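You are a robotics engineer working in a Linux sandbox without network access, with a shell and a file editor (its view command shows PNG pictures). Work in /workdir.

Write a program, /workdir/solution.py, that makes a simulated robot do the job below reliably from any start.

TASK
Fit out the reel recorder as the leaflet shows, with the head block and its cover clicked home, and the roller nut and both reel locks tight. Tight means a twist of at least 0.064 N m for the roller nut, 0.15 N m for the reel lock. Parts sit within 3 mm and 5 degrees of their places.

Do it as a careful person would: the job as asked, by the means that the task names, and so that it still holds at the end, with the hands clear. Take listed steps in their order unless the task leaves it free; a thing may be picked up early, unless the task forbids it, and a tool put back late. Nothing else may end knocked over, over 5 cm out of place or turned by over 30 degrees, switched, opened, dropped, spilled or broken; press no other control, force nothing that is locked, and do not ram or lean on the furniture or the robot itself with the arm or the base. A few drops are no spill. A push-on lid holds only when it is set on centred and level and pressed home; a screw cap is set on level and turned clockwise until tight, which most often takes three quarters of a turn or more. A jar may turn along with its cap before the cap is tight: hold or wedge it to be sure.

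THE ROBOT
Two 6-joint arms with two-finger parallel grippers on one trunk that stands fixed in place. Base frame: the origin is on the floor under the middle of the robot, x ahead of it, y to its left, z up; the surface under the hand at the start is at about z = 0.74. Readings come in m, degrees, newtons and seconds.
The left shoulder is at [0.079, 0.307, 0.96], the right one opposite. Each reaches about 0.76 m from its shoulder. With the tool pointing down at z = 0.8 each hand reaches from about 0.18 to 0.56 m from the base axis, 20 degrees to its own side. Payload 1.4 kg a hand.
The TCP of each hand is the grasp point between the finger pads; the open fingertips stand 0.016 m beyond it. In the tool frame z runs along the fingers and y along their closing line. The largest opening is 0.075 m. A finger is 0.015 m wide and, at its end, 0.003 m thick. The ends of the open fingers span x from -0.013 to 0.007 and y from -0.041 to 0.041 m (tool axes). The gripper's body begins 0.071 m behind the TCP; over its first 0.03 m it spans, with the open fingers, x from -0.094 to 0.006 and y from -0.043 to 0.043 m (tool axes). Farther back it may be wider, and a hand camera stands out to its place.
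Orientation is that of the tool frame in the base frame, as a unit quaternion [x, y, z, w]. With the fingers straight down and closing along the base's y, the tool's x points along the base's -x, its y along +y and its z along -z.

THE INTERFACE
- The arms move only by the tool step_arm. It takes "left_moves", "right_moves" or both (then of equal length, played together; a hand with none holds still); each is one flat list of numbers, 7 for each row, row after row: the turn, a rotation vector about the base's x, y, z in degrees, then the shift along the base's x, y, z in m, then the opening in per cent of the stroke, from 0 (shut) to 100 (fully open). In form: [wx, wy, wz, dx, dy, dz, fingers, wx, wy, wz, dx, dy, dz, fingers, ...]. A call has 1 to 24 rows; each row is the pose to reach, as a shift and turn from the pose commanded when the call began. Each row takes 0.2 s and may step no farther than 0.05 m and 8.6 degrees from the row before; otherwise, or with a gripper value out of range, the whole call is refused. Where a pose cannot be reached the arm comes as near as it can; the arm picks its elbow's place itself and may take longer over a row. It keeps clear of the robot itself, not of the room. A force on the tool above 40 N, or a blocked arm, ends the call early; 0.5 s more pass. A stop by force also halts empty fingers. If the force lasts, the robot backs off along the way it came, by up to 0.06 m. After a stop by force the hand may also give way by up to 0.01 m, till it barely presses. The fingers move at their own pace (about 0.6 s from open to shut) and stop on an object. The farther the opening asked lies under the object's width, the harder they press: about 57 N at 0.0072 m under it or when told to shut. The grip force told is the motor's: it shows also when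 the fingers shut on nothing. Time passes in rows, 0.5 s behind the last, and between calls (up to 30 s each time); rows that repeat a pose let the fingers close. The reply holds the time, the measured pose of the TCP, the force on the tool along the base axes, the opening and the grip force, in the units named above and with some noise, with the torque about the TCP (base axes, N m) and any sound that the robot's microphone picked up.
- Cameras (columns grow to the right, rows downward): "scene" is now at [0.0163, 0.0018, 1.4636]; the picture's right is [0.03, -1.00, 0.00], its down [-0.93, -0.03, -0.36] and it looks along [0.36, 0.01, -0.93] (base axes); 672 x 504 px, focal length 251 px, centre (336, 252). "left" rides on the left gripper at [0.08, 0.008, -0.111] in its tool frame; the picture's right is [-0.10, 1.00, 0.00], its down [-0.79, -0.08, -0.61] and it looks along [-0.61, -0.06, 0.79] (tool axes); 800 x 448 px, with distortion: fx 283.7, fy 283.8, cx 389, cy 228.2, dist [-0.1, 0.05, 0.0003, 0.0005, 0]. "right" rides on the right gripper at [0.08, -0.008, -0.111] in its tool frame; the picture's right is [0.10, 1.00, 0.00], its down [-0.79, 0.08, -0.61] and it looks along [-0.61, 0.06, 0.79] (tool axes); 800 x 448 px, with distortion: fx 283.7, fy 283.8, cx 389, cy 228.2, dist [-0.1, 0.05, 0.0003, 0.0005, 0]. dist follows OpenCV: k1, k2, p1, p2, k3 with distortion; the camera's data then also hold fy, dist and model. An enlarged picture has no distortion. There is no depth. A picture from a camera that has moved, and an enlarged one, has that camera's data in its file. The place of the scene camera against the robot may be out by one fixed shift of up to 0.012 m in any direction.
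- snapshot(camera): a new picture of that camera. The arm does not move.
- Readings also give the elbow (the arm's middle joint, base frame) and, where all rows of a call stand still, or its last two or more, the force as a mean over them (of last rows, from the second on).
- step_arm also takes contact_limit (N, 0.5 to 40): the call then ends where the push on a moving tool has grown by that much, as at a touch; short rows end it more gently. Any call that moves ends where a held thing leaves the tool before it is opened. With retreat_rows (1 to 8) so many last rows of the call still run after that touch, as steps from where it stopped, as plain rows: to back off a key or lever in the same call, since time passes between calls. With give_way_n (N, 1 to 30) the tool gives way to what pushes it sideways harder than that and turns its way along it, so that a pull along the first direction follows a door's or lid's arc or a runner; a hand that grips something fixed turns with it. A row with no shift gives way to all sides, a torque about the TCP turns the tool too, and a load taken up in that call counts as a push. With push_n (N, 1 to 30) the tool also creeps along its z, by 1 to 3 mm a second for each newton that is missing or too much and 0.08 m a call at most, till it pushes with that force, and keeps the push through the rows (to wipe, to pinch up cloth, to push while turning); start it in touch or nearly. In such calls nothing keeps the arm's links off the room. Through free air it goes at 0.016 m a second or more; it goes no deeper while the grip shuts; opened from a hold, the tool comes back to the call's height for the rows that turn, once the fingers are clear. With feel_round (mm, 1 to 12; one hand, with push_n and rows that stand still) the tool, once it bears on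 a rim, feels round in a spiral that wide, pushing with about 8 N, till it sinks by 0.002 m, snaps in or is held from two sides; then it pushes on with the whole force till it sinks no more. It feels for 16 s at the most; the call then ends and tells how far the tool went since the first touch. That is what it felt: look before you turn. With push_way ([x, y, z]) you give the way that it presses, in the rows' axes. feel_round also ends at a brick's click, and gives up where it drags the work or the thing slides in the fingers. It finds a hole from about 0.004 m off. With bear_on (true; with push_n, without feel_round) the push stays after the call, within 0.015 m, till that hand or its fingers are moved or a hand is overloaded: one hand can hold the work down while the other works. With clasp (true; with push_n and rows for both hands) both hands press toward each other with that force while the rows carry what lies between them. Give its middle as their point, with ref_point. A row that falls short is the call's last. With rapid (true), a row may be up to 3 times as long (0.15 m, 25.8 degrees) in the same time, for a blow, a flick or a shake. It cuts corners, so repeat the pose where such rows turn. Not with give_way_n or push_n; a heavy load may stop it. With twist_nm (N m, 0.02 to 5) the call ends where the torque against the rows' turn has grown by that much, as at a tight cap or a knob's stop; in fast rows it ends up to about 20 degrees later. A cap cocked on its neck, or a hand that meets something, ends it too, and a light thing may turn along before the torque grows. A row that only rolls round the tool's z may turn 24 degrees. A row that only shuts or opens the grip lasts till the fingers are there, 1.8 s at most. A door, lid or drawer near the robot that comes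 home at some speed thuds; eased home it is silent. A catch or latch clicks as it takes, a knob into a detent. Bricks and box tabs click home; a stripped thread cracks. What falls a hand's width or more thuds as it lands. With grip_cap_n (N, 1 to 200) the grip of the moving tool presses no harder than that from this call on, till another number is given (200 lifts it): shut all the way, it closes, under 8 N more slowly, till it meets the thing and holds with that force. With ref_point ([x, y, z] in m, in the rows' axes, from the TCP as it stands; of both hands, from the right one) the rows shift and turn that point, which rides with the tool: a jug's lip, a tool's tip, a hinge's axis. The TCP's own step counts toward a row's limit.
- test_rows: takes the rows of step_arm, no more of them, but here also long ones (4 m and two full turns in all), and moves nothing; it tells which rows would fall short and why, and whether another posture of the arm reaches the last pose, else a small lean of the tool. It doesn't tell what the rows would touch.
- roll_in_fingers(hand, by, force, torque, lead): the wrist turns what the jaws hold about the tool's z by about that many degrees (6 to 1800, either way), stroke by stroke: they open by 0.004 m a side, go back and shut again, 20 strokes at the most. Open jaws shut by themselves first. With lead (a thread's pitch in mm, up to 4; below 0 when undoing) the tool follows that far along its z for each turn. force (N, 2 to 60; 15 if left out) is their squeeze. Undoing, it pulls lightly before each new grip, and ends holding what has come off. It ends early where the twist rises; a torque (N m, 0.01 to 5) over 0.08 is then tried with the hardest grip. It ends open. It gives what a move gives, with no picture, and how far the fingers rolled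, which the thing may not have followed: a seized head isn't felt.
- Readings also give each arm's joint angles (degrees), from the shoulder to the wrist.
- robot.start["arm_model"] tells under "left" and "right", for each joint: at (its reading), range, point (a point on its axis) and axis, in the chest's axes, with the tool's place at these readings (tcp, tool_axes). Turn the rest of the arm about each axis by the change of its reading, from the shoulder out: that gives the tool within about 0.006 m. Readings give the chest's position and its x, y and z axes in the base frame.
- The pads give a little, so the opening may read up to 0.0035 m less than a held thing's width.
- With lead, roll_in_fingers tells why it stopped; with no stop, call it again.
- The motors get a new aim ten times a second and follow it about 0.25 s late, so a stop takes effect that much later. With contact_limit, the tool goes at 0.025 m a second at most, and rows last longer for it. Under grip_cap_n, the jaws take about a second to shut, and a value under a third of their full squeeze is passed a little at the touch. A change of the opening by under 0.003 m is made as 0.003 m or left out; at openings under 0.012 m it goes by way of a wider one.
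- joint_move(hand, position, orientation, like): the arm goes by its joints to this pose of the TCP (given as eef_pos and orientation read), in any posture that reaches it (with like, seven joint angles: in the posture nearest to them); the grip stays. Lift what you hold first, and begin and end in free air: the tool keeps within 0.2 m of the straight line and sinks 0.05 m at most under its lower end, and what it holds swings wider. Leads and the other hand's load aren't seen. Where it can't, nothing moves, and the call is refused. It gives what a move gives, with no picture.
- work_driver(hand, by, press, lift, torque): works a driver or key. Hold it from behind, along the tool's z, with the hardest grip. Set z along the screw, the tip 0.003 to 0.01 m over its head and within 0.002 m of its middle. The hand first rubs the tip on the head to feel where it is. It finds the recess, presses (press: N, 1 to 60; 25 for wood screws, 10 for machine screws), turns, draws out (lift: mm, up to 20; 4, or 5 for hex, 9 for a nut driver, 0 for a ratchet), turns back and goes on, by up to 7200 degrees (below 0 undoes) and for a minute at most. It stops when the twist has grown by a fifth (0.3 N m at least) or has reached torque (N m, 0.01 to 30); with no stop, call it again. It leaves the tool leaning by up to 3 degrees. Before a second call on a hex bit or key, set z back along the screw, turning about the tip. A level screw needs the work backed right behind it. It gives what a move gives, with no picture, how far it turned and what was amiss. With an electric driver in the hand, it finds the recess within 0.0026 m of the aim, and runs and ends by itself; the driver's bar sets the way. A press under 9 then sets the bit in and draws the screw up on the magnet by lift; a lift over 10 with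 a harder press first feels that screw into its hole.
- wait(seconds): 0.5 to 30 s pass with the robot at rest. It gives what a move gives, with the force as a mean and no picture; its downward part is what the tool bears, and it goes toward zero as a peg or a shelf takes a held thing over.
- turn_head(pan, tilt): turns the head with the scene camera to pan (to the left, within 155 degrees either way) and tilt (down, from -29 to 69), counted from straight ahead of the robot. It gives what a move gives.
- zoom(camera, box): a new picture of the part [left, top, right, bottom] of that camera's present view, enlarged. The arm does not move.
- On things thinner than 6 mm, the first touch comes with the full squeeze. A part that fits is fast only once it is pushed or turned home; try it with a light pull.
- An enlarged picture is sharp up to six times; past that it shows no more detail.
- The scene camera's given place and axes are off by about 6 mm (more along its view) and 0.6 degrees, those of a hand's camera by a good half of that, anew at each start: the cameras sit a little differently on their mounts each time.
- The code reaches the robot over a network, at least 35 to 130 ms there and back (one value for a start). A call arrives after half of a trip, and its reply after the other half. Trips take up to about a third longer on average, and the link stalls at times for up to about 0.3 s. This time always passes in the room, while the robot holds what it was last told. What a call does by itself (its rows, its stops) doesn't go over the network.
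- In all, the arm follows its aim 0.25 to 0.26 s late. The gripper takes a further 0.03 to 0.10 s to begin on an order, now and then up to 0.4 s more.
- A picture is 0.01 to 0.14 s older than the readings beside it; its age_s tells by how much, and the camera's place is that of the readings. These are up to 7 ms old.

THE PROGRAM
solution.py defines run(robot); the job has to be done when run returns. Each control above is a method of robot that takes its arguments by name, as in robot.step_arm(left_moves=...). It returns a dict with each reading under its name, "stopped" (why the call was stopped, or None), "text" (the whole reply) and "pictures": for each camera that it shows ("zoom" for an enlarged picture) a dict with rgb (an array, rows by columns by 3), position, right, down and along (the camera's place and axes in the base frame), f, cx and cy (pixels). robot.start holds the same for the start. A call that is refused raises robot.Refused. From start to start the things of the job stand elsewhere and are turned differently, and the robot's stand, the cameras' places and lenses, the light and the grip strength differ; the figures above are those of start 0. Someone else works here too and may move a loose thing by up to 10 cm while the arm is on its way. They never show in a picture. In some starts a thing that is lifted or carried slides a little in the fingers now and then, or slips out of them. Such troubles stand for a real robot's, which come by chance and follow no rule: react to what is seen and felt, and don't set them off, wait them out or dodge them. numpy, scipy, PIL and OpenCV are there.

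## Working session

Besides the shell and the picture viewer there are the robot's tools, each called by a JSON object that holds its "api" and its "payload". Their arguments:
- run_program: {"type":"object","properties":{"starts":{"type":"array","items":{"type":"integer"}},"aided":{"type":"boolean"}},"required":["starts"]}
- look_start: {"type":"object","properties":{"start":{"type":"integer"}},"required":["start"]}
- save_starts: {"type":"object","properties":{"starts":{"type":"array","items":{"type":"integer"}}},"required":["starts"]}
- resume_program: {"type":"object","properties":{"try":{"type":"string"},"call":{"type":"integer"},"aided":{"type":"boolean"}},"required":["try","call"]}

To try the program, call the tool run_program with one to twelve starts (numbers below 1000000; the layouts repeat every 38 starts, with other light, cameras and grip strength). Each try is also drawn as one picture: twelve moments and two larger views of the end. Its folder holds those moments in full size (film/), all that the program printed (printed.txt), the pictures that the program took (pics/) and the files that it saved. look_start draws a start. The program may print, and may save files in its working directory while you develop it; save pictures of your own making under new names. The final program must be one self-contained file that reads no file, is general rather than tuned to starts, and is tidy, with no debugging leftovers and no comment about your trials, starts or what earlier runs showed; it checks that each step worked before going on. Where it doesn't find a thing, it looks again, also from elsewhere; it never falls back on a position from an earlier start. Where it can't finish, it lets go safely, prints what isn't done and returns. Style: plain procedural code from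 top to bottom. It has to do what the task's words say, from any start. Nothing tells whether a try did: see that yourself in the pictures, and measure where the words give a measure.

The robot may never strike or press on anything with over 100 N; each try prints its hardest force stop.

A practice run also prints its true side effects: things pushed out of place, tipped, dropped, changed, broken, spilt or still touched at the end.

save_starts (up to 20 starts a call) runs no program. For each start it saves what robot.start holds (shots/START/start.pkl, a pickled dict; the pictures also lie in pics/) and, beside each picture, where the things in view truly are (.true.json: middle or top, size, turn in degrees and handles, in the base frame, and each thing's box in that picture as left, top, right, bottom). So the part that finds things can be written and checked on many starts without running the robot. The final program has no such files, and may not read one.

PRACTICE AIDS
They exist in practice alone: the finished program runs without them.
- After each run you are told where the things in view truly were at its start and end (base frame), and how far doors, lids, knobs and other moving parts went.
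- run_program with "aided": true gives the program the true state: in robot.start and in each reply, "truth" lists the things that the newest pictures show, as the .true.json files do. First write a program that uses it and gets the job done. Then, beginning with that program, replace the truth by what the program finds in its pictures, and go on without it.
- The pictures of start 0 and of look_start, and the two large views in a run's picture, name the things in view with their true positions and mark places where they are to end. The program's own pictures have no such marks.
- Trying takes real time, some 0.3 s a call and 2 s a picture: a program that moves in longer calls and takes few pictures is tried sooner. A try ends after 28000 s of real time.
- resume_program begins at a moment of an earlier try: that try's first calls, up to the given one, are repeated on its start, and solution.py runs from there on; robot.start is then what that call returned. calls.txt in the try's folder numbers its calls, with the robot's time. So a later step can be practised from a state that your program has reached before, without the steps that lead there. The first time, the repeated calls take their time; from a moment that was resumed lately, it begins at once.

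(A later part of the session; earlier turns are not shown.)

```bash
cd /workdir && cat src/g_planning.py
```

```text
# ---------------------------------------------------------------- keeping clear of things

def box_points(low, high, spacing):
    """Points on the faces of a box (mm)."""
    ticks = [np.linspace(a, b, max(2, math.ceil((b - a) / spacing) + 1)) for a, b in zip(low, high)]
    points = np.stack(np.meshgrid(*ticks), -1).reshape(-1, 3)
    return points[((points == low) | (points == high)).any(1)] * MM


CAMERA_POINTS = apply(shift(0.087, 0, -0.12) @ turn("y", -37.6 * DEG), box_points((-23, -29, -13), (23, 29, 13), 30))
BODY_POINTS = np.vstack([box_points((-96, -46, -120), (8, 46, -69), 35), box_points((-84, -40, -280), (-4, 40, -160), 80), CAMERA_POINTS])
SIGHT_POINTS = np.array([(28, 0, -39), (44, 0, -61), (60, 0, -83)]) * MM


def finger_points(opening):
    levels = np.array(FINGER[::-1], float)
    points = []
    for z in (15, 7, -1, -10, -20, -32, -50, -68):
        front, back, thick = (np.interp(z, levels[:, 0], levels[:, column]) for column in (1, 2, 3))
        for x, out in ((front, 0), (back, 0), ((front + back) / 2, 0), (front, thick), (back, thick)):
            points += [(x, side * (opening / MM / 2 + out), z) for side in (-1, 1)]
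    return np.array(points) * MM


def obstacle(pose, half_x, half_y, height, rounded=False):
    return inv(pose @ shift(0, 0, height / 2)), np.array([half_x, half_y, height / 2]), rounded


def obstacles(job, but=None):
    if job.recorder is None or job.leaflet is None:
        return []
    found = [obstacle(shift(0.04, 0, job.table), 0.12, 0.44, 0.139),  # the plate that the arms stand on
             obstacle(job.recorder @ shift(0, -0.002, -DECK_HEIGHT), 0.153, 0.115, DECK_HEIGHT),
             obstacle(job.leaflet @ turn("x", -LEAFLET_LEAN) @ shift(0, 0.014, -0.01), 0.216, 0.02, 0.325),
             obstacle(job.leaflet @ shift(0, 0.1, 0), 0.214, 0.1, 0.01)]
    found += [obstacle(job.recorder @ shift(x * MM, y * MM, 0), radius * MM, radius * MM, top * MM, True) for x, y, radius, top in POSTS]
    for part in job.parts:
        pose, spare = (job.recorder @ part.seat, 0.0) if part.seated else (part.pose, 0.004)
        if part is not but and pose is not None:
            found.append(obstacle(pose, *part.kind.half + spare, part.kind.height, part.kind.round))
    return found


def clearance(points, things):
    """The least distance from each set of points to any obstacle, up to 0.03 m."""
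    least = np.full(points.shape[:-2], 0.03)
    low, high = points.min(-2), points.max(-2)
    for into, half, rounded in things:
        middle = -into[:3, 3] @ into[:3, :3]
        near = norm(np.clip(middle, low, high) - middle, axis=-1) < norm(half) + 0.03
        local = np.abs(apply(into, points[near]))
        if rounded:
            local[..., 0], local[..., 1] = np.hypot(local[..., 0], local[..., 1]), 0
        over = local - half
        distance = norm(np.maximum(over, 0), axis=-1) + np.minimum(over.max(-1), 0)
        least[near] = np.minimum(least[near], distance.min(-1, initial=0.03))
    return least


def carried(poses, points):
    return points @ np.swapaxes(poses[..., :3, :3], -1, -2) + poses[..., None, :3, 3]


def joint_room(arm, angles):
    """How far each set of angles is from the nearest limit or from a straight elbow."""
    room = np.minimum(angles - arm.limits[0], arm.limits[1] - angles).min(-1)
    return np.minimum(room, np.minimum(angles[..., 2], (angles + arm.offsets)[..., 2]) - LEAST_BEND)


def own_room(arm, angles, opening):
    """How far the hand is from where the robot would stop it: at the plate, or at its own upper arm."""
    frames, tips, body = joint_frames(arm, angles), opening / MM / 2 + 14.5, max(46, opening / MM / 2 + 23.5)
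    points = carried(frames[-1], np.vstack([box_points((-94, -body, -120), (1, body, -60), 45), box_points((60, -14, -131), (92, 14, -125), 40),
                                            box_points((-20, -tips, -30), (7, tips, 16), 60)]))
    over = np.abs(points - [0, 0, 0.7]) - [0.163, 0.437, 0.178]
    local = carried(inv(frames[1]), points)
    local[..., 2] -= np.clip(local[..., 2], 0, arm.lengths[1])
    return np.minimum(norm(np.maximum(over, 0), axis=-1) + np.minimum(over.max(-1), 0), norm(local, axis=-1) - 0.049).min(-1)


def avoid(job, arm, tool):
    """Makes later plans shy away from a tool pose that did not work."""
    job.poor_views.append((tool @ arm.mount)[:3, 3])


def pose_costs(job, arm, poses, opening, things, rise):
    """How awkward it is to bring the tool down to each of these poses from so much higher."""
    angles, raised = angles_for(arm, poses), angles_for(arm, shift(0, 0, rise) @ poses)
    room = np.minimum(joint_room(arm, angles), joint_room(arm, raised))
    costs = np.where(room > 3 * DEG, 3 * np.exp(-room / (10 * DEG)) + 0.3 * angles[..., 5] ** 2 + 2 * angles[..., 4] ** 2, np.inf)
    costs += 6 * np.exp(-(angles[..., 2] - 13 * DEG) / (5 * DEG))
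    fine = np.isfinite(costs)
    room = np.minimum(own_room(arm, angles[fine], opening), own_room(arm, raised[fine] * 1.5 - angles[fine] * 0.5, opening))
    costs[fine] += np.where(room > 0.004, 8 * np.exp(-(room - 0.008) / 0.008), np.inf)
    fine = np.isfinite(costs)
    body = np.concatenate([carried(poses[fine], BODY_POINTS), carried(poses[fine], SIGHT_POINTS) + [0, 0, 0.025]], 1)
    body_room = np.minimum(clearance(body, things), body[..., 2].min(-1, initial=9) - job.table) - 0.002
    room = np.minimum(clearance(carried(poses[fine], finger_points(opening)), things) + 0.004, body_room / 2 + 0.002)
    costs[fine] += np.where(room > 0.004, 8 * np.exp(-(room - 0.004) / 0.003), 30 + (0.004 - room) * 3000)
    for eye in job.poor_views:
        costs += 5 * np.exp(-(norm((poses @ arm.mount)[..., :3, 3] - eye, axis=-1) / 0.05) ** 2)
    return costs


# ---------------------------------------------------------------- choosing how to hold a part

def hold_pose(kind, heading_angle, pitch, skew, opening):
    """The tool in a part's frame: the closing line level but for a skew, the finger tips just above the part's foot."""
    tool = turn("z", heading_angle - math.pi / 2) @ turn("x", skew) @ turn("y", math.pi - pitch)
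    tips = apply(tool, [(x * MM, y, z * MM) for z, front, back, _ in FINGER[:2] for x in (front, back) for y in (-opening / 2, opening / 2)])
    pinch = apply(tool, [-1.5 * MM, 0, 9 * MM])
    return shift(-pinch[0], -pinch[1], kind.low - tips[:, 2].min()) @ tool


def holds_of(kind, skews=(0,)):
    holds = []
    turns = (0, math.pi) if kind.period > math.pi else (0,)
    sways = (0, -15 * DEG, 15 * DEG) if kind.half[0] > 0.05 else (0,)
    for (angle, width), extra, sway, pitch, skew in itertools.product(kind.grips, turns, sways, np.arange(-24, 49, 6) * DEG, skews):
        opening = min(STROKE, width + (0.013 if skew else 0.018))
        holds.append(SimpleNamespace(tool=hold_pose(kind, angle + extra + sway, pitch, skew, opening), width=width, opening=opening,
                                     pitch=pitch, slack=(1.5 if kind.period else 8) * DEG,
                                     skew=skew,  # DEV
                                     cost=5 * abs(pitch) + 4 * pitch ** 2 + abs(sway) + 10 * width + 35 * abs(skew)))
    return holds


def look_alikes(pose, period):
    return pose @ axis_turns(2, np.arange(0, 2 * math.pi - 0.01, period or 15 * DEG))


def hold_costs(job, part, holds, poses, rise):
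    """Costs by arm, hold and part pose."""
    things = obstacles(job, part)
    return np.array([[pose_costs(job, arm, poses @ hold.tool, hold.opening, things, rise) for hold in holds] for arm in job.arms])


def seat_options(job, part):
    """The poses in which a part may go onto its seat, and a cost for those that differ from the leaflet's."""
    poses = look_alikes(job.recorder @ part.seat, 0 if part.kind.round else part.kind.period)
    period = part.kind.period or 1e-9
    return poses, np.array([4.0 * (abs(wrap(heading(inv(poses[0]) @ pose), period)) > 0.01) for pose in poses])


def part_room(job, part, places, turned=False):
    """How far the part, as it lies or else turned any way, would be from other things at each of these places on the table."""
    half = part.kind.half / MM
    points = np.vstack([circle(0, 0, share * (half[0] if part.kind.round else norm(half)), 8, 16) for share in (0.1, 0.55, 1)]) * MM
    if not turned and not part.kind.round:
        points = box_points((*-half, 8), (*half, 9), 15) @ part.pose[:3, :3].T
    return clearance(places[..., None, :] + points, obstacles(job, part))


def free_spots(job, part, spacing, turned):
    """Clear places on the table, amid the things that stood on it at the start."""
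    ticks = np.arange(-0.6, 0.61, spacing)
    spots = np.stack(np.meshgrid(ticks, ticks, [0.0]), -1).reshape(-1, 3) + [*job.recorder[:2, 3], job.table]
    spots = spots[(spots[:, :2] @ job.ground[:, :2].T + job.ground[:, 2]).max(1) < 0.02]
    return spots[part_room(job, part, spots, turned) > 0.014]


def drag_tools(arm, part, stop, styles):
    """The tool's poses, by step and style, for drawing a part to a stop with the shut fingers hooked behind it.

    The fingers turn a flat side to the part and lean outward as far as the reach demands.  A style is
    a further lean outward, a lean to the side, a further roll, and how far behind the part the tips go.
    """
    run = np.r_[stop[:2, 3] - part.pose[:2, 3], 0]
    way, kind = run / norm(run), part.kind
    rear = kind.half[0] if kind.round else 0.002 + (kind.half / (np.abs(way @ part.pose[:3, :2]) + 1e-9)).min()
    shares = np.linspace(0, 1, int(norm(run) / 0.02) + 2)[:, None, None]
    places = part.pose[:3, 3] + shares * (run + 0.012 * way) - (rear + styles[:, 3:]) * way
    out = (places - arm.base)[..., :2]
    leans = np.arcsin(np.clip((norm(out, axis=-1) - 0.52) / 0.26, 0, 0.88)) + styles[:, 0]
    poses = axis_turns(2, np.arctan2(out[..., 1], out[..., 0])) @ axis_turns(1, math.pi - leans) @ axis_turns(0, styles[:, 1])
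    local = way @ poses[0, :, :3, :3]
    poses = poses @ axis_turns(2, np.arctan2(-local[:, 0], local[:, 1]) + styles[:, 2]) @ shift(0.002, 0, -0.016)
    slopes = np.tan(np.clip(np.arcsin(-poses[..., :3, 2] @ way) + 10 * DEG, 0.01, 1.4))
    places[..., 2] += np.maximum(0.003, kind.height - (styles[:, 3] - 0.002) / slopes)
    poses[..., :3, 3] += places
    return poses


def plan_drag(job, part, holds, seating, best):
    """The best way to drag a part to where it can be taken, if there is one that beats the best plan so far."""
    things, start = obstacles(job, part), part.pose[:3, 3]
    spots = free_spots(job, part, 0.025, False)
    spots = spots[np.abs(norm(spots - start, axis=1) - 0.16) < 0.12]
    spots = spots[part_room(job, part, np.linspace(start, spots, 16)[3:]).min(0, initial=1) > 0.008]
    stops = np.array([upright(*spot, heading(part.pose)) for spot in spots]).reshape(-1, 4, 4)
    later = np.array([(hold_costs(job, part, holds, look_alikes(stop, part.kind.period), 0.03).min(2) + seating).min() for stop in stops])
    far = np.min([norm((spots - arm.base)[:, :2], axis=1) for arm in job.arms], 0)
    costs = DRAG_COST + 20 * norm(spots - start, axis=1) + np.minimum(later, 2 * DRAG_COST + 100 * np.abs(far - 0.38))
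    styles = np.array(list(itertools.product((0, 4, 8, 14), (-14, -7, 0, 7, 14), (-12, 0, 12, 168, 180, 192), (11, 7)))) * [DEG, DEG, DEG, MM]
    own = 2 * norm(styles[:, :2], axis=1) + 6 * np.abs(np.sin(styles[:, 2])) + 2 * (styles[:, 3] < 0.01)
    for arm, index in itertools.product(job.arms, np.argsort(costs)[:25]):
        if costs[index] < best.cost:
            totals = costs[index] + own + pose_costs(job, arm, drag_tools(arm, part, stops[index], styles), 0.0, things, 0.02).max(0) / 2
            if totals.min() < best.cost:
                best = SimpleNamespace(arm=arm, hold=None, style=styles[totals.argmin()], stop=stops[index], cost=totals.min())
    return best


def seat_cost(hold):
    """A steeply pitched hand neither sees nor presses a part well."""
    return hold.cost + 20 * max(0.0, hold.pitch - 24 * DEG)


def plan_relay(job, part, holds, seating, best):
    """The best way to stand a part elsewhere on the table, to take it anew there, if that beats the best plan so far."""
    firsts = holds if part.kind.period else holds_of(part.kind, np.arange(-20, 21, 5) * DEG)
    lying = look_alikes(part.pose, part.kind.period)
    taking = hold_costs(job, part, firsts, lying, 0.03)
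    costs = taking.min(2) + np.array([hold.cost for hold in firsts]) / 2 + RELAY_COST
    choices = [np.unravel_index(index, costs.shape) for index in np.argsort(costs, None)[:12]]
    choices = [choice for choice in choices if costs[choice] + seating.min() < best.cost]
    things, alike = obstacles(job, part), round(part.kind.period / (30 * DEG)) or 1
    for spot in sorted(free_spots(job, part, 0.04, True), key=lambda spot: norm(spot[:2] - [0.33, 0]))[:50 * bool(choices)]:
        turned = look_alikes(shift(*spot), 30 * DEG)
        there = hold_costs(job, part, holds, turned, 0.03)
        onward = (there.reshape(*there.shape[:2], -1, alike).min(2) + seating[..., None]).min((0, 1))
        for side, number in choices:
            arm, hold = job.arms[side], firsts[number]
            totals = pose_costs(job, arm, turned @ hold.tool, hold.opening, things, 0.03) + np.resize(onward, len(turned))
            totals += costs[side, number] + norm(spot[:2] - part.pose[:2, 3])
            if totals.min() < best.cost:
                best = SimpleNamespace(arm=arm, hold=hold, pose=lying[taking[side, number].argmin()], stop=turned[totals.argmin()], cost=totals.min())
    return best


def plan_move(job, part):
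    """Chooses arm and hold; and a stop on the table where no hold reaches both part and seat well."""
    holds, lying = holds_of(part.kind), look_alikes(part.pose, part.kind.period)
    seats, unlike = seat_options(job, part)
    taking = hold_costs(job, part, holds, lying, 0.03)
    seating = (hold_costs(job, part, holds, seats, 0.035) + unlike).min(2) + [seat_cost(hold) for hold in holds]
    total = taking.min(2) + seating
    side, number = np.unravel_index(total.argmin(), total.shape)
    plan = SimpleNamespace(arm=job.arms[side], hold=holds[number], pose=lying[taking[side, number].argmin()], stop=None, cost=total.min())
    if plan.cost > RELAY_COST + seating.min():
        plan = plan_relay(job, part, holds, seating, plan)
    if plan.cost > DRAG_COST + seating.min():
        plan = plan_drag(job, part, holds, seating, plan)
    return plan


def plan_strokes(job, part):
    """Chooses arm, hold and the first and last heading for the longest strokes round a threaded post."""
    holds, headings = holds_of(part.kind), np.arange(0, 360, 5) * DEG
    poses = job.recorder @ part.seat @ axis_turns(2, headings)
    best = None
    for arm, by_hold in zip(job.arms, hold_costs(job, part, holds, poses, 0.015)):
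        for hold, costs in zip(holds, by_hold):
            rolls = angles_for(arm, poses @ hold.tool)[:, 5]
            for first in np.flatnonzero(np.isfinite(costs)):
                run = (first - np.arange(41)) % len(poses)
                smooth = np.r_[True, np.abs(np.diff(rolls[run])) < 20 * DEG].cumprod()
                spans = np.arange(41) * 5 * DEG
                total = np.maximum.accumulate(costs[run]) + hold.cost + 25 / (spans + 0.01) + 1e3 * (1 - smooth)
                if best is None or total.min() < best.cost:
                    best = SimpleNamespace(arm=arm, hold=hold, first=headings[first], span=spans[total.argmin()], cost=total.min())
    return best


# ---------------------------------------------------------------- travelling

def way_up(arm, pose, height, inward):
    """Angles that lead from a pose up to a height, and then toward the arm's own foot, but not too near it."""
    out = np.r_[pose[:2, 3] - arm.base[:2], 0]
    across = out * (max(norm(out) - inward, 0.26) / norm(out) - 1)
    top = np.array([0, 0, max(0.0, height - pose[2, 3])])
    shares = ((0.25, 0), (0.5, 0.3), (0.75, 0.7), (1, 1), (1, 1)) if across @ out > 0 else ((0.25, 0), (0.5, 0), (0.75, 0), (1, 0), (1, 1))
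    return within_reach(arm, np.array([shift(*top * up + across * on * (height > 0)) @ pose for up, on in shares]), 2 * LEAST_BEND)


def find_way(job, arm, goal):
    """Angles that lead up, across and down to a pose: the first way that is clear, or else the clearest."""
    things, here, end = obstacles(job, arm.held), tool_pose(arm), within_reach(arm, goal, LEAST_BEND)
    opening = arm.opening if arm.held else arm.fingers / 100 * STROKE
    points = np.vstack([BODY_POINTS, finger_points(opening)])
    if arm.held:
        points = np.vstack([points, apply(arm.holding, box_points((*-arm.held.kind.half / MM, 0), (*arm.held.kind.half / MM, 5), 25))])
    best = None
    for height, inward in ((0, 0), (0.17, 0), (0.2, 0), (0.19, 0.06), (0.23, 0.12), (0.28, 0.18)):
        up, down = (way_up(arm, pose, height and job.table + height, inward) for pose in (here, goal))
        path = np.vstack([up, np.linspace(up[-1], down[-1], 24), down[::-1], end])
        cloud = carried(tool_pose(arm, path), points)
        room = np.minimum(clearance(cloud, things), cloud[..., 2].min(1) - job.table)
        margin = room[5:-5].min() - min(0.025, room[0], room[-1]) if height == 0 else room[3:-4].min() - 0.02
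        margin = min(margin, own_room(arm, path[5:-5], opening).min() - 0.012)
        if best is None or margin > best[0]:
            best = margin, path
        if margin > -0.002:
            break
    note("travel", arm.hand, height, inward, round(best[0], 3), end / DEG)  # DEV
    return best[1]


def travel(job, arm, goal):
    """Takes the hand to a pose; where it is stopped, it draws off and tries once more, unless it has lost its part."""
    for attempt in range(2):
        take_bearings(job, arm)
        if attempt:
            rest(job)
            if arm.held and not has_part(arm):
                break
            follow(job, arm, way_up(arm, tool_pose(arm), tool_pose(arm)[2, 3] + 0.04, 0.0))
            take_bearings(job, arm)
        if follow(job, arm, find_way(job, arm, goal), hold=2):
            return True
    return False


def park(job, arm):
    side = 1 if arm.hand == "left" else -1
    goal = shift(*arm.base[:2], job.table + 0.25) @ turn("z", side * 75 * DEG) @ shift(0.22, 0, 0) @ turn("y", math.pi)
    if norm(gap(tool_pose(arm), goal)[:3]) > 0.04:
        travel(job, arm, goal)


def make_room(job, arm):
    for other in job.arms:
        if other is not arm:
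            park(job, other)
```

```bash
cd /workdir && cat src/h_survey.py src/j_job.py
```

```text
# ---------------------------------------------------------------- finding things on the table

def recorder_body(job):
    return placed([slab(0, 0, 153, 111, -70, 1)], job.recorder, True)


def furniture(job):
    """What hides parts of the table."""
    card = LEAFLET[0].points / MM
    return (recorder_body(job) + placed(deck_shape(job), job.recorder, True)
            + placed([solid([card - [0, 3, 0], card + [0, 8, 0]])], job.leaflet, True))


def top_view(job, views, cell=0.002):
    """The table from straight above, pieced together from views taken at one place."""
    ticks = np.meshgrid(np.arange(0.12, 0.9, cell), np.arange(-0.7, 0.84, cell), indexing="ij")
    points = np.stack([*ticks, np.full(ticks[0].shape, job.table + 0.016)], -1)
    seen = apply(inv(views[0].pose), points).astype(np.float32)
    rgb, shown = np.zeros(points.shape, np.float32), np.zeros(ticks[0].shape, bool)
    for view in views:
        spots = pixels(view, seen)
        inside = (spots > 1).all(-1) & (spots < view.size - 2).all(-1) & (norm(seen[..., :2], axis=-1) < 2 * seen[..., 2])
        rgb[inside], shown = colours_at(view.rgb, spots)[inside], shown | inside
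    wood = rgb[shown & (rgb[..., 0] > 1.4 * rgb[..., 2]) & (rgb[..., 1] > 1.15 * rgb[..., 2]) & (rgb[..., 0] > 90)]
    table = np.median(wood if len(wood) else rgb.reshape(-1, 3), 0)
    return SimpleNamespace(views=views, eye=views[0].pose[:3, 3], points=points, rgb=rgb, shown=shown, cell=cell, table=table)


def patches(top, colour, radius, height, count, weight=1.0):
    """The places at this height where patches of this colour and size show best."""
    match = (likeness(top.rgb, top.table, colour) * top.shown).astype(np.float32)
    sigma = radius / top.cell
    score = (cv2.GaussianBlur(match, (0, 0), 0.6 * sigma) - cv2.GaussianBlur(match, (0, 0), 1.2 * sigma)) * weight
    peaks = np.flatnonzero((score >= cv2.dilate(score, np.ones((2 * int(sigma) + 1,) * 2, np.uint8))) & (score > 0.02))
    rays = top.points.reshape(-1, 3)[peaks[np.argsort(-score.ravel()[peaks])[:count]]] - top.eye
    return top.eye + rays * ((height - top.eye[2]) / rays[:, 2:])


def sharpest(views, place):
    """Of the enlarged views, the one that has a place nearest to its middle; else the plain one."""
    off_middle = [np.abs(pixels(view, apply(inv(view.pose), place)) / view.size - 0.5).max() for view in views[1:]]
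    return views[np.argmin([0.47] + off_middle)]


def find_recorder(job, view):
    """Fits the deck where it last stood, or else to each pair of dark discs that could be its turntables."""
    shape, into = deck_shape(job), inv(view.pose)

    def best_of(seeds):
        fits = [refine([view], shape, seed, [0.01, 0.01, 0.008, 0.01, 0.01, 0.05], (), (6, 4, 3, 2.5, 2, 1.5, 1)) for seed in seeds]
        note("recorder", [round(fit.share, 2) for fit in fits])  # DEV
        return max((fit for fit in fits if fit.share > 0.6), key=lambda fit: fit.share, default=None)

    if job.recorder is not None:
        guess = into @ job.recorder
        best = best_of([guess]) or best_of(scan(view, shape, guess, 0.12, 0.004, np.arange(-30, 31, 3) * DEG, keep=6))
    else:
        discs = patches(top_view(job, [view]), BLACK, 0.028, job.table + DECK_HEIGHT + 0.006, 14)[:, :2]
        best = best_of(into @ upright(*(one + two) / 2, job.table + DECK_HEIGHT, math.atan2(*(two - one)[::-1])) @ shift(0, -0.043, 0)
                       for one, two in itertools.permutations(discs, 2) if abs(norm(two - one) - 0.154) < 0.012)
    return best and view.pose @ best.pose


def find_leaflet(job, view):
    """The card that leans behind the recorder: the middle of its lower edge."""
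    into = inv(view.pose)
    guess = into @ upright(job.recorder[0, 3] + 0.24, job.recorder[1, 3], job.table, -90 * DEG)
    fits = [refine([view], LEAFLET, seed, [0.02, 0.02, 0.003, 0.01, 0.005, 0.06], placed(recorder_body(job), into), (6, 4, 3, 2, 1.5))
            for seed in scan(view, LEAFLET, guess, 0.24, 0.008, np.arange(-12, 13, 3) * DEG, keep=6)]
    best = max(fits, key=lambda fit: fit.share)
    note("leaflet", [round(fit.share, 2) for fit in fits])  # DEV
    pose = view.pose @ best.pose
    return upright(*pose[:2, 3], job.table, heading(pose)) if best.share > 0.45 else None


def find_parts(job, top, kind, blockers=()):
    """What may be parts of one kind on the table, as (sureness, kind, pose)."""
    radius, into = math.sqrt(kind.half.prod()), inv(top.views[0].pose)
    blockers = placed(furniture(job), into) + list(blockers)
    bare = cv2.GaussianBlur((likeness(top.rgb, top.table, WOOD) > 0.2).astype(np.float32), (0, 0), (radius + 0.01) / top.cell)
    places = patches(top, kind.colour, radius, job.table + kind.height, 14, bare)
    found = []
    for place in places[~covered(apply(into, places), np.zeros(3), blockers)][:5]:
        view, yaws = sharpest(top.views, place), np.arange(0, kind.period or 1e-9, 6 * DEG)
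        fit = fit_part(view, kind, into @ upright(*place[:2], job.table), [0.01, 0.01, 0.004, 0.01, 0.01, 0.06], blockers, 0.004 + radius / 2, yaws)
        match = likeness(top_colour(view, kind, fit.pose), top.table, kind.colour)
        pose = view.pose @ fit.pose
        ray = pose[:3, 3] - top.eye
        foot = top.eye + ray * (job.table - top.eye[2]) / ray[2]
        found.append((fit.share * match ** 0.25 * min(1, fit.count / 25), kind, upright(*foot, heading(pose))))
    return found


def assign(job, top, parts, blockers=()):
    """Gives each of these parts the surest find of its kind that lies on no other part."""
    finds = [find for name in {part.name for part in parts} for find in find_parts(job, top, KINDS[name], blockers)]
    for part in parts:
        part.pose = None
    for sureness, kind, pose in sorted(finds, key=lambda find: -find[0]):
        taken = any(norm((other.pose - pose)[:2, 3]) < 0.8 * (other.kind.half.min() + kind.half.min())
                    for other in job.parts if other.pose is not None and not other.seated)
        part = next((part for part in parts if part.kind is kind and part.pose is None), None)
        if part and sureness > 0.5 and not taken:
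            part.pose = pose
            note("found", part.name, round(sureness, 2), tw(pose)[[0, 1, 5]])  # DEV


def scene_view(job):
    """A picture from the head, with both arms out of the way."""
    for arm in job.arms:
        park(job, arm)
    view = prepare(job.robot.snapshot(camera="scene")["pictures"]["scene"])
    view.pose = job.scene_fix @ view.pose
    return view


def aim_head(job, pan, tilt):
    take_readings(job, job.robot.turn_head(pan=pan, tilt=tilt))


def survey_furniture(job):
    """Finds the recorder and the leaflet."""
    for pose in HEAD_POSES:
        aim_head(job, *pose)
        view = scene_view(job)
        seen = find_recorder(job, view)
        if seen is not None:
            job.recorder = upright(*seen[:2, 3], job.table + DECK_HEIGHT, heading(seen))
            level = shift(0, 0, job.recorder[2, 3] - seen[2, 3])
            job.scene_fix, view.pose = level @ job.scene_fix, level @ view.pose
            job.leaflet = find_leaflet(job, view)
            if job.leaflet is not None:
                return True
    return False


def survey_parts(job, parts):
    view = scene_view(job)
    tiles = [enlarge(job, "scene", view, rectangle(x, y, 0.125, 0.19, job.table)) for x in (0.26, 0.48, 0.7) for y in (-0.44, -0.1, 0.24, 0.58)]
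    assign(job, top_view(job, [view] + tiles), parts)


def loose_parts(job):
    return [part for part in job.parts if not part.seated and all(arm.held is not part for arm in job.arms)]


def lookout(job, arm, bearing_angle, distance, height, roll=0.0, pitch=0.0):
    """A picture from a hand that is held this far out from its arm's foot."""
    make_room(job, arm)
    travel(job, arm, upright(*arm.base[:2], job.table + height, bearing_angle) @ shift(distance, 0, 0) @ turn("z", roll) @ turn("y", math.pi - pitch))
    rest(job)
    return look(job, arm)


def find_again(job, part):
    """Looks over the whole table for all loose parts; then with the hands' cameras, also behind the recorder."""
    survey_parts(job, loose_parts(job))
    for arm, angle in itertools.product(job.arms, (0, 25, 50, -30)):
        if part.pose is None:
            view = lookout(job, arm, angle * DEG * (1 if arm.hand == "right" else -1), 0.43, 0.22, pitch=10 * DEG)
            assign(job, top_view(job, [view]), [other for other in loose_parts(job) if other.pose is None], view.hand)
    return part.pose is not None


def calibrate_arms(job):
    """Shows the deck to each hand from several sides; all that the head has seen then moves with the recorder."""
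    before = job.recorder
    job.surveyed, job.sightings, job.calibration[:3] = np.array([*before[:2, 3], heading(before)]), [], 0
    for arm in job.arms:
        toward = job.recorder[:2, 3] - arm.base[:2]
        for nearer, roll, pitch in ((0, 0, 0), (0.06, 60, 0), (0, -50, 10), (0.03, 0, 25), (0.08, 0, 10), (0.03, 30, 10), (0.03, -25, 0)):
            if sum(sighting[0] is arm for sighting in job.sightings) < 4:
                view = lookout(job, arm, math.atan2(toward[1], toward[0]), min(norm(toward) - 0.03, 0.42) - nearer, 0.18, roll * DEG, pitch * DEG)
                if arm.mount_share < 0.9 and not arm.held:
                    fit_mount(arm, view)
                    view.pose = tool_pose(arm) @ arm.mount
                fit = sight_deck(job, view, 0.035, held_blockers(arm))
                if fit:
                    calibrate(job, arm, view, fit)
        note("CALIB", arm.hand, arm.offsets / DEG, arm.sag * 1000, round(arm.mount_share, 2), tw(job.recorder))  # DEV
    change = job.recorder @ inv(before)
    job.scene_fix, job.leaflet = change @ job.scene_fix, change @ job.leaflet
    return all(any(sighting[0] is arm for sighting in job.sightings) for arm in job.arms)


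def follow_recorder(job):
    """Looks from the head whether the recorder has been moved, and if so measures it anew."""
    seen = find_recorder(job, scene_view(job))
    if seen is not None and (norm((seen - job.recorder)[:2, 3]) > 0.006 or abs(wrap(heading(seen) - heading(job.recorder))) > 2 * DEG):
        job.recorder = upright(*seen[:2, 3], job.table + DECK_HEIGHT, heading(seen))
        calibrate_arms(job)


# ---------------------------------------------------------------- the job

def set_up(robot):
    job = SimpleNamespace(robot=robot, reply=robot.start, arms=[make_arm(robot.start, hand) for hand in HANDS], table=TABLE_HEIGHT,
                          recorder=None, leaflet=None, scene_fix=np.eye(4), calibration=np.zeros(21), clicked=False, poor_views=[])
    job.parts = [SimpleNamespace(name=name, kind=KINDS[name], seat=shift(*np.array(seat) * MM), pin=pin * MM, lead=lead * MM, torque=torque,
                                 clicks=name.startswith("head"), pose=None, seated=False, home=False, turned=0.0, done=False)
                 for name, seat, pin, lead, torque in STEPS]
    for arm in job.arms:
        fit_mount(arm, prepare(robot.start["pictures"][arm.hand]))
    return job


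def choose_twin(job, part):
    """Of two like parts, takes for this seat the one that makes both moves easier."""
    twin = next((other for other in loose_parts(job) if other is not part and other.kind is part.kind and other.pose is not None), None)
    if twin:
        before = plan_move(job, part).cost + plan_move(job, twin).cost
        part.pose, twin.pose = twin.pose, part.pose
        if plan_move(job, part).cost + plan_move(job, twin).cost > before:
            part.pose, twin.pose = twin.pose, part.pose


def bring(job, part):
    """One go at getting a part from the table onto its pin; gives the arm that did it."""
    if part.pose is None and not find_again(job, part):
        return None
    choose_twin(job, part)
    plan = plan_move(job, part)
    note("PLAN", part.name, plan.arm.hand, plan.hold and round(plan.hold.pitch / DEG), round(plan.cost, 1), plan.stop is not None, "call", job.robot.n)  # DEV
    if not np.isfinite(plan.cost):
        part.pose = None
    elif plan.hold is None:
        drag(job, part, plan)
    elif not pick_up(job, part, plan):
        return None
    elif plan.stop is not None:
        set_down(job, plan.arm, plan.stop)
    elif put_on(job, plan.arm, part):
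        let_go(job, plan.arm)
        return plan.arm
    else:
        put_back(job, plan.arm, plan.pose)
    return None


def put_back(job, arm, spot):
    if has_part(arm):
        set_down(job, arm, upright(*spot[:2, 3], job.table, heading(spot)))
    else:
        let_go(job, arm)


def make_fast(job, arm, part):
    """Screws a part on its pin tight, or sees to it that it is home."""
    if part.lead:
        part.seated = True
        return any(part.seated and screw_down(job, part) for _ in range(3))
    for attempt in range(3):
        seen = check_fitted(job, arm, part)
        if seen is None or part.home and (part.clicks or attempt or seen.height < 0.0065):
            return seen is not None
        if attempt < 2:
            press_again(job, arm, part, seen)
    return False


def install(job, part):
    for _ in range(8):
        if job.robot.n > 2200: break  # DEV
        arm = bring(job, part)
        if arm and make_fast(job, arm, part):
            return True
        if part.seated:
            break
    return False


def do_steps(job):
    if not survey_furniture(job) or not calibrate_arms(job):
        print("The recorder or its leaflet was not found.")
        return
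    survey_parts(job, job.parts)
    corners = [part.pose[:2, 3] for part in job.parts if part.pose is not None]
    job.ground = ConvexHull(np.vstack(corners + [recorder_body(job)[0].points[:, :2]])).equations
    for part in job.parts:
        part.done = install(job, part)
        report(job, part)  # DEV
        if not part.done:
            return


def run(robot):
    robot = Counter(robot)  # DEV
    job = set_up(robot)
    do_steps(job)
    for arm in job.arms:
        park(job, arm)
    undone = [part.name for part in job.parts if not part.done]
    print("Not done: " + ", ".join(undone) if undone else "All parts are fitted.")
```

```bash
cd /workdir && cat src/i_handling.py
```

```text
# ---------------------------------------------------------------- taking a part up and setting it down

def held_blockers(arm):
    return placed(plain_shape(arm.held.kind), inv(arm.mount) @ arm.holding, True) if arm.held else []


def see_lying(job, arm, part, reach):
    """Measures a part on the table from the hand above it."""
    rest(job)
    kind, view = part.kind, look(job, arm)
    close = enlarge(job, arm.hand, view, apply(part.pose, box_corners(kind, reach + 0.004)))
    blockers, guess = view.hand + placed(furniture(job), inv(view.pose)), inv(view.pose) @ part.pose
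    yaws = np.arange(-9, 10, 3) * DEG if kind.period else (0.0,)
    flips = (0, math.pi) if kind.period > math.pi else (0,)
    fits = [fit_part(close, kind, guess @ turn("z", flip), [0.01, 0.01, 0.004, 0.015, 0.015, 0.06], blockers, reach, yaws) for flip in flips]
    fit = max(fits, key=lambda each: each.share)
    match = likeness(top_colour(close, kind, fit.pose), top_view(job, [view], 0.006).table, kind.colour)
    pose = view.pose @ fit.pose
    note("  lying", part.name, [round(each.share, 2) for each in fits], fit.count, "match", round(match, 2), tw(inv(part.pose) @ pose), "z", round(pose[2, 3], 4))  # DEV
    if fit.share < (0.5 if match > 0.02 else 0.8) or abs(pose[2, 3] - job.table) > 0.012:
        return False
    part.pose = upright(*pose[:3, 3], heading(pose))
    return True


def see_held(job, arm, view):
    """Measures how the part lies in the fingers; looks farther round if it has slid."""
    kind = arm.held.kind
    close = enlarge(job, arm.hand, view, apply(held_pose(arm), box_corners(kind, 0.008)))
    guess, spread = inv(arm.mount) @ arm.holding, [0.003] * 3 + [0.05] * 3
    fit = fit_part(close, kind, guess, spread, view.hand, 0.003)
    if fit.share < 0.7:
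        for tip in (-20, -10, 0, 10, 20):
            other = fit_part(close, kind, inv(arm.mount) @ turn("y", tip * DEG) @ arm.holding, spread, view.hand, 0.01)
            fit = max(fit, other, key=lambda each: each.share - 0.05 * (each is other))
    note("  held", round(fit.share, 2), fit.count, tw(inv(guess) @ fit.pose))  # DEV
    if fit.share > 0.45:
        arm.holding = arm.mount @ fit.pose
    return fit.share > 0.45


def take_hold(job, arm, pose, hold, force):
    """Closes the fingers on a part that stands at this pose."""
    arm.hold = hold
    straight(job, arm, pose @ hold.tool, 0.008)
    if (tool_pose(arm) - pose @ hold.tool)[2, 3] > BLOCKED:
        return False
    settle(job, arm, pose, inv(hold.tool), (0.0015, 0.0018, 1.5 * DEG, hold.slack), tries=3)
    arm.holding = inv(hold.tool)
    arm.holding[[0, 2], 3] = (inv(tool_pose(arm)) @ pose)[[0, 2], 3]
    grip(job, arm, 0, grip_cap_n=force)
    trace(job, arm, "gripped")  # DEV
    return has_part(arm)


def let_go(job, arm, rise=0.035):
    arm.held = None
    grip(job, arm, max(arm.hold.opening, arm.opening + 0.008))
    take_bearings(job, arm)
    straight(job, arm, shift(0, 0, rise) @ tool_pose(arm), 0.012)
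    rest(job)


def look_closer(job, arm, part, tool, reach):
    """Measures a part that is to be reached with this tool pose; if it does not show, its place becomes unknown."""
    if see_lying(job, arm, part, reach):
        return True
    avoid(job, arm, tool)
    part.pose = None
    return False


def pick_up(job, part, plan):
    """Takes a part from the table.  Where it is not found, or is lost, its place becomes unknown."""
    arm, hold, part.pose = plan.arm, plan.hold, plan.pose
    tool = part.pose @ hold.tool
    make_room(job, arm)
    arm.fingers = 100 * hold.opening / STROKE
    if not travel(job, arm, shift(0, 0, 0.05) @ tool):
        avoid(job, arm, tool)
        return False
    for reach in (0.025, 0.005):
        if not look_closer(job, arm, part, tool, reach) or abs(wrap(heading(part.pose) - heading(plan.pose))) > 30 * DEG:
            return False
        if reach > 0.01:
            above = shift(0, 0, part.kind.height - part.kind.low + 0.005) @ part.pose
            straight(job, arm, above @ hold.tool)
            settle(job, arm, above, inv(hold.tool), (0.002, 0.003, 1.5 * DEG, hold.slack))
    lying, part.pose = part.pose, None
    if take_hold(job, arm, lying, hold, 30):
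        arm.held = part
        straight(job, arm, shift(0, 0, 0.025) @ tool_pose(arm))
        rest(job)
        if has_part(arm) and see_held(job, arm, look(job, arm)):
            return True
        straight(job, arm, shift(0, 0, -0.025) @ tool_pose(arm))
    avoid(job, arm, tool)
    let_go(job, arm)
    return False


def drag(job, part, plan):
    """Draws a part over the table with the shut fingers hooked behind it."""
    arm, tips = plan.arm, shift(0, 0, 0.016)

    def tools():
        return drag_tools(arm, part, plan.stop, plan.style[None])[:, 0]

    def over(height):
        first = tools()[0]
        return shift(0, 0, (part.pose - first @ tips)[2, 3] + part.kind.height + height) @ first

    make_room(job, arm)
    arm.fingers = 0.0
    send(job, arm, [arm.aim] * 4, grip_cap_n=10)
    travel(job, arm, over(0.04))
    for reach, height in ((0.02, 0.015), (0.006, 0.006)):
        if not look_closer(job, arm, part, tools()[0], reach):
            return
        straight(job, arm, over(height), 0.008)
    settle(job, arm, over(0.006) @ tips, tips, (0.0015, 0.004, 4 * DEG, 5 * DEG), tries=4)
    straight(job, arm, tools()[0], 0.003, down=0.5)
    path, back = tools(), (part.pose - plan.stop)[:2, 3]
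    if (tool_pose(arm) - path[0])[2, 3] < BLOCKED:
        follow(job, arm, within_reach(arm, path, LEAST_BEND / 2), 0.005, down=1.0)
        part.pose = plan.stop
    straight(job, arm, shift(*back / norm(back) * 0.004, 0.05) @ tool_pose(arm), 0.01)
    avoid(job, arm, path[0])
    if not see_lying(job, arm, part, 0.03):
        part.pose = None


def set_down(job, arm, spot):
    """Stands the held part on the table."""
    part = arm.held
    travel(job, arm, shift(0, 0, 0.02) @ spot @ inv(arm.holding))
    rest(job)
    if has_part(arm):
        see_held(job, arm, look(job, arm))
        straight(job, arm, shift(0, 0, -0.004) @ spot @ inv(arm.holding), 0.005, down=1.5)
        part.pose = upright(*held_pose(arm)[:2, 3], job.table, heading(held_pose(arm)))
    let_go(job, arm)


# ---------------------------------------------------------------- putting a part on its pin

def press_home(job, arm, part, seat, least=14):
    """Slides the held part down its pin and presses it on, harder and harder; tells whether it got down or clicked."""
    goal = shift(0, 0, THREAD_TURNS * part.lead) @ seat
    goal = goal @ turn("z", heading(inv(goal) @ held_pose(arm)) * part.kind.round) @ inv(arm.holding)
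    straight(job, arm, goal, 0.004, down=2)
    angles = within_reach(arm, goal, LEAST_BEND / 2)
    if part.clicks:
        arm.fingers = 0.0
        send(job, arm, [arm.aim] * 3, grip_cap_n=200)
    for force in (6,) if part.lead else (8, 14, 20, 26, 32, 38, 44):
        finished = part.clicks and job.clicked or press(job, arm, angles, force)
        short = (tool_pose(arm) - goal)[2, 3] + GIVE * force
        home = job.clicked if part.clicks else short < 0.0025 if part.lead else short < 0.004 and force >= least
        note("  press", force, tw(inv(goal @ arm.holding) @ held_pose(arm)), job.clicked, home)  # DEV
        if home or not finished:
            break
    press(job, arm, angles if home else arm.angles, 0)
    rest(job)
    return job.clicked if part.clicks else home


def see_seat(job, arm, view, seat, reach=0.0):
    """Places the seat by the deck in this picture, which also goes into the calibration if it was searched for."""
    fit = sight_deck(job, view, reach, held_blockers(arm))
    if fit and reach:
        calibrate(job, arm, view, fit)
    if fit:
        seat.pose = view.pose @ fit.pose @ seat.on_deck
    return fit is not None


def over_seat(part, seat, height):
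    """The part's pose so high over its pin, and over the head block where it is to cover that."""
    return shift(0, 0, max(part.pin, BLOCK_TOP) - part.seat[2, 3] + height) @ seat.pose


def choose_seat(job, arm, part):
    """The held part's seat, turned as suits the arm; None if the arm cannot get the part there."""
    poses, unlike = seat_options(job, part)
    things, tools = obstacles(job, part), poses @ inv(arm.holding)
    costs = np.minimum(pose_costs(job, arm, tools, arm.hold.opening, things, 0.035),
                       pose_costs(job, arm, poses @ arm.hold.tool, arm.hold.opening, things, 0.035) + 2)
    costs += unlike + 1.2 * np.cos(angles_for(arm, tools)[:, 5]) ** 2 * (not part.kind.period)
    pose = poses[costs.argmin()]
    return SimpleNamespace(pose=pose, on_deck=inv(job.recorder) @ pose, rise=part.pin - part.seat[2, 3]) if costs.min() < np.inf else None


def bring_over_seat(job, arm, part):
    """Carries the part to above its pin and gives its seat; None if the part is lost or the deck does not show."""
    for attempt in range(2):
        seat = choose_seat(job, arm, part)
        make_room(job, arm)
        if seat is None or not travel(job, arm, over_seat(part, seat, 0.025) @ inv(arm.holding)):
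            return None
        rest(job)
        view = look(job, arm)
        if not has_part(arm) or not see_held(job, arm, view):
            return None
        if see_seat(job, arm, view, seat, 0.015):
            return seat
        avoid(job, arm, seat.pose @ inv(arm.holding))
        follow_recorder(job)
    return None


def dip(job, arm, seat, aside, allowed):
    """Lines the part up by sight and lowers it onto the pin with the shoulder alone, which keeps the other joints' play out of it."""
    slope = jacobian(arm, arm.angles, held_pose(arm)[:3, 3])[:3, 1]
    slant, top = slope[:2] / slope[2], shift(aside, 0, seat.rise)
    for attempt in range(5):
        limits = (allowed * (1 + attempt / 6), 0.0017, 1.2 * DEG, arm.hold.slack / 2)
        if not settle(job, arm, shift(*slant * HOVER, HOVER) @ seat.pose @ top, arm.holding, limits, slant, 3) and attempt:
            break
        see_seat(job, arm, look(job, arm), seat)
    note("  lined up", attempt, "roll %.0f" % (arm.angles[5] / DEG))  # DEV
    drop = (held_pose(arm) - seat.pose @ top)[2, 3] + 0.002
    follow(job, arm, [arm.angles - [0, drop / slope[2], 0, 0, 0, 0]], 0.003)
    press(job, arm, arm.angles, 4)


def see_contact(job, arm, seat):
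    """Where the held part's foot is, counted from the top of the pin; None if it has slid in the fingers."""
    view, before = look(job, arm), arm.holding
    see_seat(job, arm, view, seat)
    see_held(job, arm, view)
    old, new = (apply(inv(arm.mount) @ holding, [0, 0, arm.held.kind.height]) for holding in (before, arm.holding))
    if not has_part(arm) or norm(np.cross(old, new)) / norm(old) > 0.0007:
        return None
    arm.holding = before
    note("CONTACT", arm.held.name, tw(inv(seat.pose @ shift(0, 0, seat.rise)) @ held_pose(arm)))  # DEV
    return (inv(seat.pose) @ held_pose(arm))[:3, 3] - [0, 0, seat.rise]


def lift_off(job, arm, seat, height):
    """Raises the held part straight up to this height over the top of the pin."""
    straight(job, arm, shift(0, 0, max(0.0, (seat.pose - held_pose(arm))[2, 3] + seat.rise + height)) @ tool_pose(arm), 0.006)


def find_pin(job, arm, part, seat):
    """Gets the part started on its pin.

    One camera tells poorly how far off the held part is, so the part is first stood on the
    pin's top beside its hole: there its height, and with that its distance, is known.
    """
    dip(job, arm, seat, 0.004, 0.001)
    foot = see_contact(job, arm, seat)
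    if foot is None or abs(foot[2] - 0.001) > 0.005:
        return foot is not None and foot[2] < 0 and norm(foot[:2]) < 0.005
    ray = (held_pose(arm) - tool_pose(arm) @ arm.mount)[:3, 3]
    arm.holding = inv(tool_pose(arm)) @ shift(*-ray * foot[2] / ray[2]) @ held_pose(arm)
    for _ in range(3):
        lift_off(job, arm, seat, HOVER)
        dip(job, arm, seat, 0.0, 0.0005)
        foot = see_contact(job, arm, seat)
        if foot is not None and foot[2] > -0.002 and norm(foot[:2]) < 0.0012:
            press(job, arm, arm.angles, 20 if part.clicks else 10)
            press(job, arm, arm.angles, 0)
            if part.clicks and job.clicked:
                return True
            foot = see_contact(job, arm, seat)
        if foot is None or foot[2] < -0.002:
            return foot is not None and norm(foot[:2]) < 0.003
    return False


def put_on(job, arm, part):
    """Gets the held part onto its pin and presses it down."""
    seat = bring_over_seat(job, arm, part)
    if seat is None:
        return False
    straight(job, arm, over_seat(part, seat, 0.008) @ inv(arm.holding), 0.008)
    settle(job, arm, over_seat(part, seat, 0.008), arm.holding, (0.0015, 0.003, 1.5 * DEG, arm.hold.slack), tries=3)
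    see_seat(job, arm, look(job, arm), seat)
    for _ in range(3):
        job.clicked = False
        straight(job, arm, seat.pose @ shift(0, 0, seat.rise + 0.007) @ inv(arm.holding), 0.005)
        if find_pin(job, arm, part, seat):
            part.home = press_home(job, arm, part, seat.pose)
            if part.home or not part.lead:
                part.seat = seat.on_deck @ turn("z", heading(inv(seat.pose) @ held_pose(arm)) * part.kind.round)
                return True
        lift_off(job, arm, seat, 0.007)
        if not has_part(arm) or not see_held(job, arm, look(job, arm)):
            break
    avoid(job, arm, tool_pose(arm))
    lift_off(job, arm, seat, 0.035)
    return False


def see_fitted(job, arm, part):
    """Where a part that was let go stands against its seat, and where the seat is; None if it is not on its pin."""
    view, rise = look(job, arm), part.pin - part.seat[2, 3]
    seat = inv(view.pose) @ job.recorder @ part.seat
    part.seated = False
    others = placed(deck_shape(job), inv(view.pose) @ job.recorder, True)
    deck = sight_deck(job, view, 0.01, placed(plain_shape(part.kind), seat @ shift(0, 0, THREAD_TURNS * part.lead / 2), True))
    seat, play = (deck.pose @ part.seat, 0.0003) if deck else (seat, 0.002)
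    close = enlarge(job, arm.hand, view, apply(view.pose @ seat, box_corners(part.kind, 0.012)))
    fits = []
    for play in (play, 0.003):
        spread = [play, play, 0.004, 0.02, 0.02, 0.1 if part.kind.period else 1e-4]
        fits += [refine([close], part.kind.shape, seat @ shift(0, 0, height), spread, view.hand + others, (4, 3, 2, 1.5, 1, 0.6, 0.4))
                 for height in np.arange(0, rise + 0.001, 0.0025)]
        fit = max(fits, key=lambda each: each.share)
        if fit.share > 0.55:
            break
    note("FITTED", part.name, round(fit.share, 2), fit.count, tw(inv(seat) @ fit.pose), part.home)  # DEV
    part.seated = fit.share > 0.4
    return SimpleNamespace(seat=view.pose @ seat, height=np.clip((inv(seat) @ fit.pose)[2, 3], 0, rise)) if part.seated else None


def check_fitted(job, arm, part):
    """Looks for a part on its pin from where the hand is, and then from other sides."""
    seen = see_fitted(job, arm, part)
    for _ in range(2):
        if seen is None:
            avoid(job, arm, tool_pose(arm))
            tools = look_alikes(job.recorder @ part.seat, 0) @ arm.hold.tool
            tool = tools[pose_costs(job, arm, tools, arm.hold.opening, obstacles(job, part), 0.035).argmin()]
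            travel(job, arm, shift(0, 0, 0.04) @ tool)
            rest(job)
            seen = see_fitted(job, arm, part)
    return seen


def press_again(job, arm, part, seen):
    """Takes a part that is not home by the same hold, and presses it harder."""
    job.clicked = False
    travel(job, arm, shift(0, 0, 0.035) @ seen.seat @ arm.hold.tool)
    if take_hold(job, arm, seen.seat @ shift(0, 0, seen.height), arm.hold, 30):
        part.home = press_home(job, arm, part, seen.seat, 20)
    let_go(job, arm)


# ---------------------------------------------------------------- screwing

def swing(job, arm, axis, tool, first, last, drop=0.0, **options):
    """Turns the tool round an upright axis from one heading to another."""
    shares = np.linspace(0, 1, int(abs(first - last) / (5 * DEG)) + 2)[1:]
    poses = np.array([shift(0, 0, -drop * share) @ axis @ turn("z", first + (last - first) * share) @ tool for share in shares])
    return follow(job, arm, within_reach(arm, poses, LEAST_BEND / 2), **options)


def stroke(job, arm, part, plan, axis):
    """Turns the gripped nut as far as the wrist or the twist allows, and lets go of it; gives the angle and whether the twist ended it."""
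    tool, middle = plan.hold.tool, plan.first - plan.span / 2
    begin = middle + wrap(heading(inv(axis) @ tool_pose(arm) @ inv(tool)) - middle)
    swing(job, arm, axis, tool, begin, plan.first - plan.span, part.lead * plan.span / (2 * math.pi), down=2, twist_nm=1.5 * part.torque)
    end = middle + wrap(heading(inv(axis) @ tool_pose(arm) @ inv(tool)) - middle)
    stalled = "torque" in (job.reply["stopped"] or "")
    note("  stroke", stalled, "turned %.0f total %.0f" % ((begin - end) / DEG, (part.turned + begin - end) / DEG), job.reply[arm.hand + "_ft_torque"], job.reply["stopped"])  # DEV
    grip(job, arm, plan.hold.opening - 0.004)
    take_bearings(job, arm)
    swing(job, arm, axis, tool, end, plan.first)
    return begin - end, stalled


def screw_down(job, part):
    """Turns a nut down stroke by stroke, till fresh grips cannot turn it with well over the twist asked for.

    The twist also rises by chance, so the more of the thread is left, the more stalls in a row it takes.
    """
    plan = plan_strokes(job, part)
    if plan is None:
        return False
    arm, thread, stalls = plan.arm, THREAD_TURNS * 2 * math.pi, 0
    note("STROKES", arm.hand, round(plan.hold.pitch / DEG), round(plan.span / DEG), round(plan.cost, 1))  # DEV
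    make_room(job, arm)
    arm.hold, arm.fingers = plan.hold, 100 * plan.hold.opening / STROKE
    travel(job, arm, job.recorder @ part.seat @ shift(0, 0, 0.035) @ turn("z", plan.first) @ plan.hold.tool)
    rest(job)
    seen = check_fitted(job, arm, part)
    if seen is None:
        return False
    foot, tight = upright(*seen.seat[:3, 3], heading(seen.seat)), False
    travel(job, arm, foot @ shift(0, 0, 0.035) @ turn("z", plan.first) @ plan.hold.tool)
    for _ in range(int(1.3 * thread / plan.span) + 4):
        axis = foot @ shift(0, 0, part.lead * max(0.0, thread - part.turned) / (2 * math.pi))
        if tight or not take_hold(job, arm, axis @ turn("z", plan.first), plan.hold, 25):
            break
        angle, stalled = stroke(job, arm, part, plan, axis)
        part.turned += angle
        stalls = stalled * (1 + stalls * (angle < 35 * DEG))
        tight = stalls >= (2 if part.turned > thread - 10 * DEG else 3 if part.turned > thread - 160 * DEG else 5)
    if not tight:
        avoid(job, arm, tool_pose(arm))
    let_go(job, arm)
    seen = check_fitted(job, arm, part)
    return tight and seen is not None and (part.turned > 0.9 * thread or seen.height < 0.003)
```

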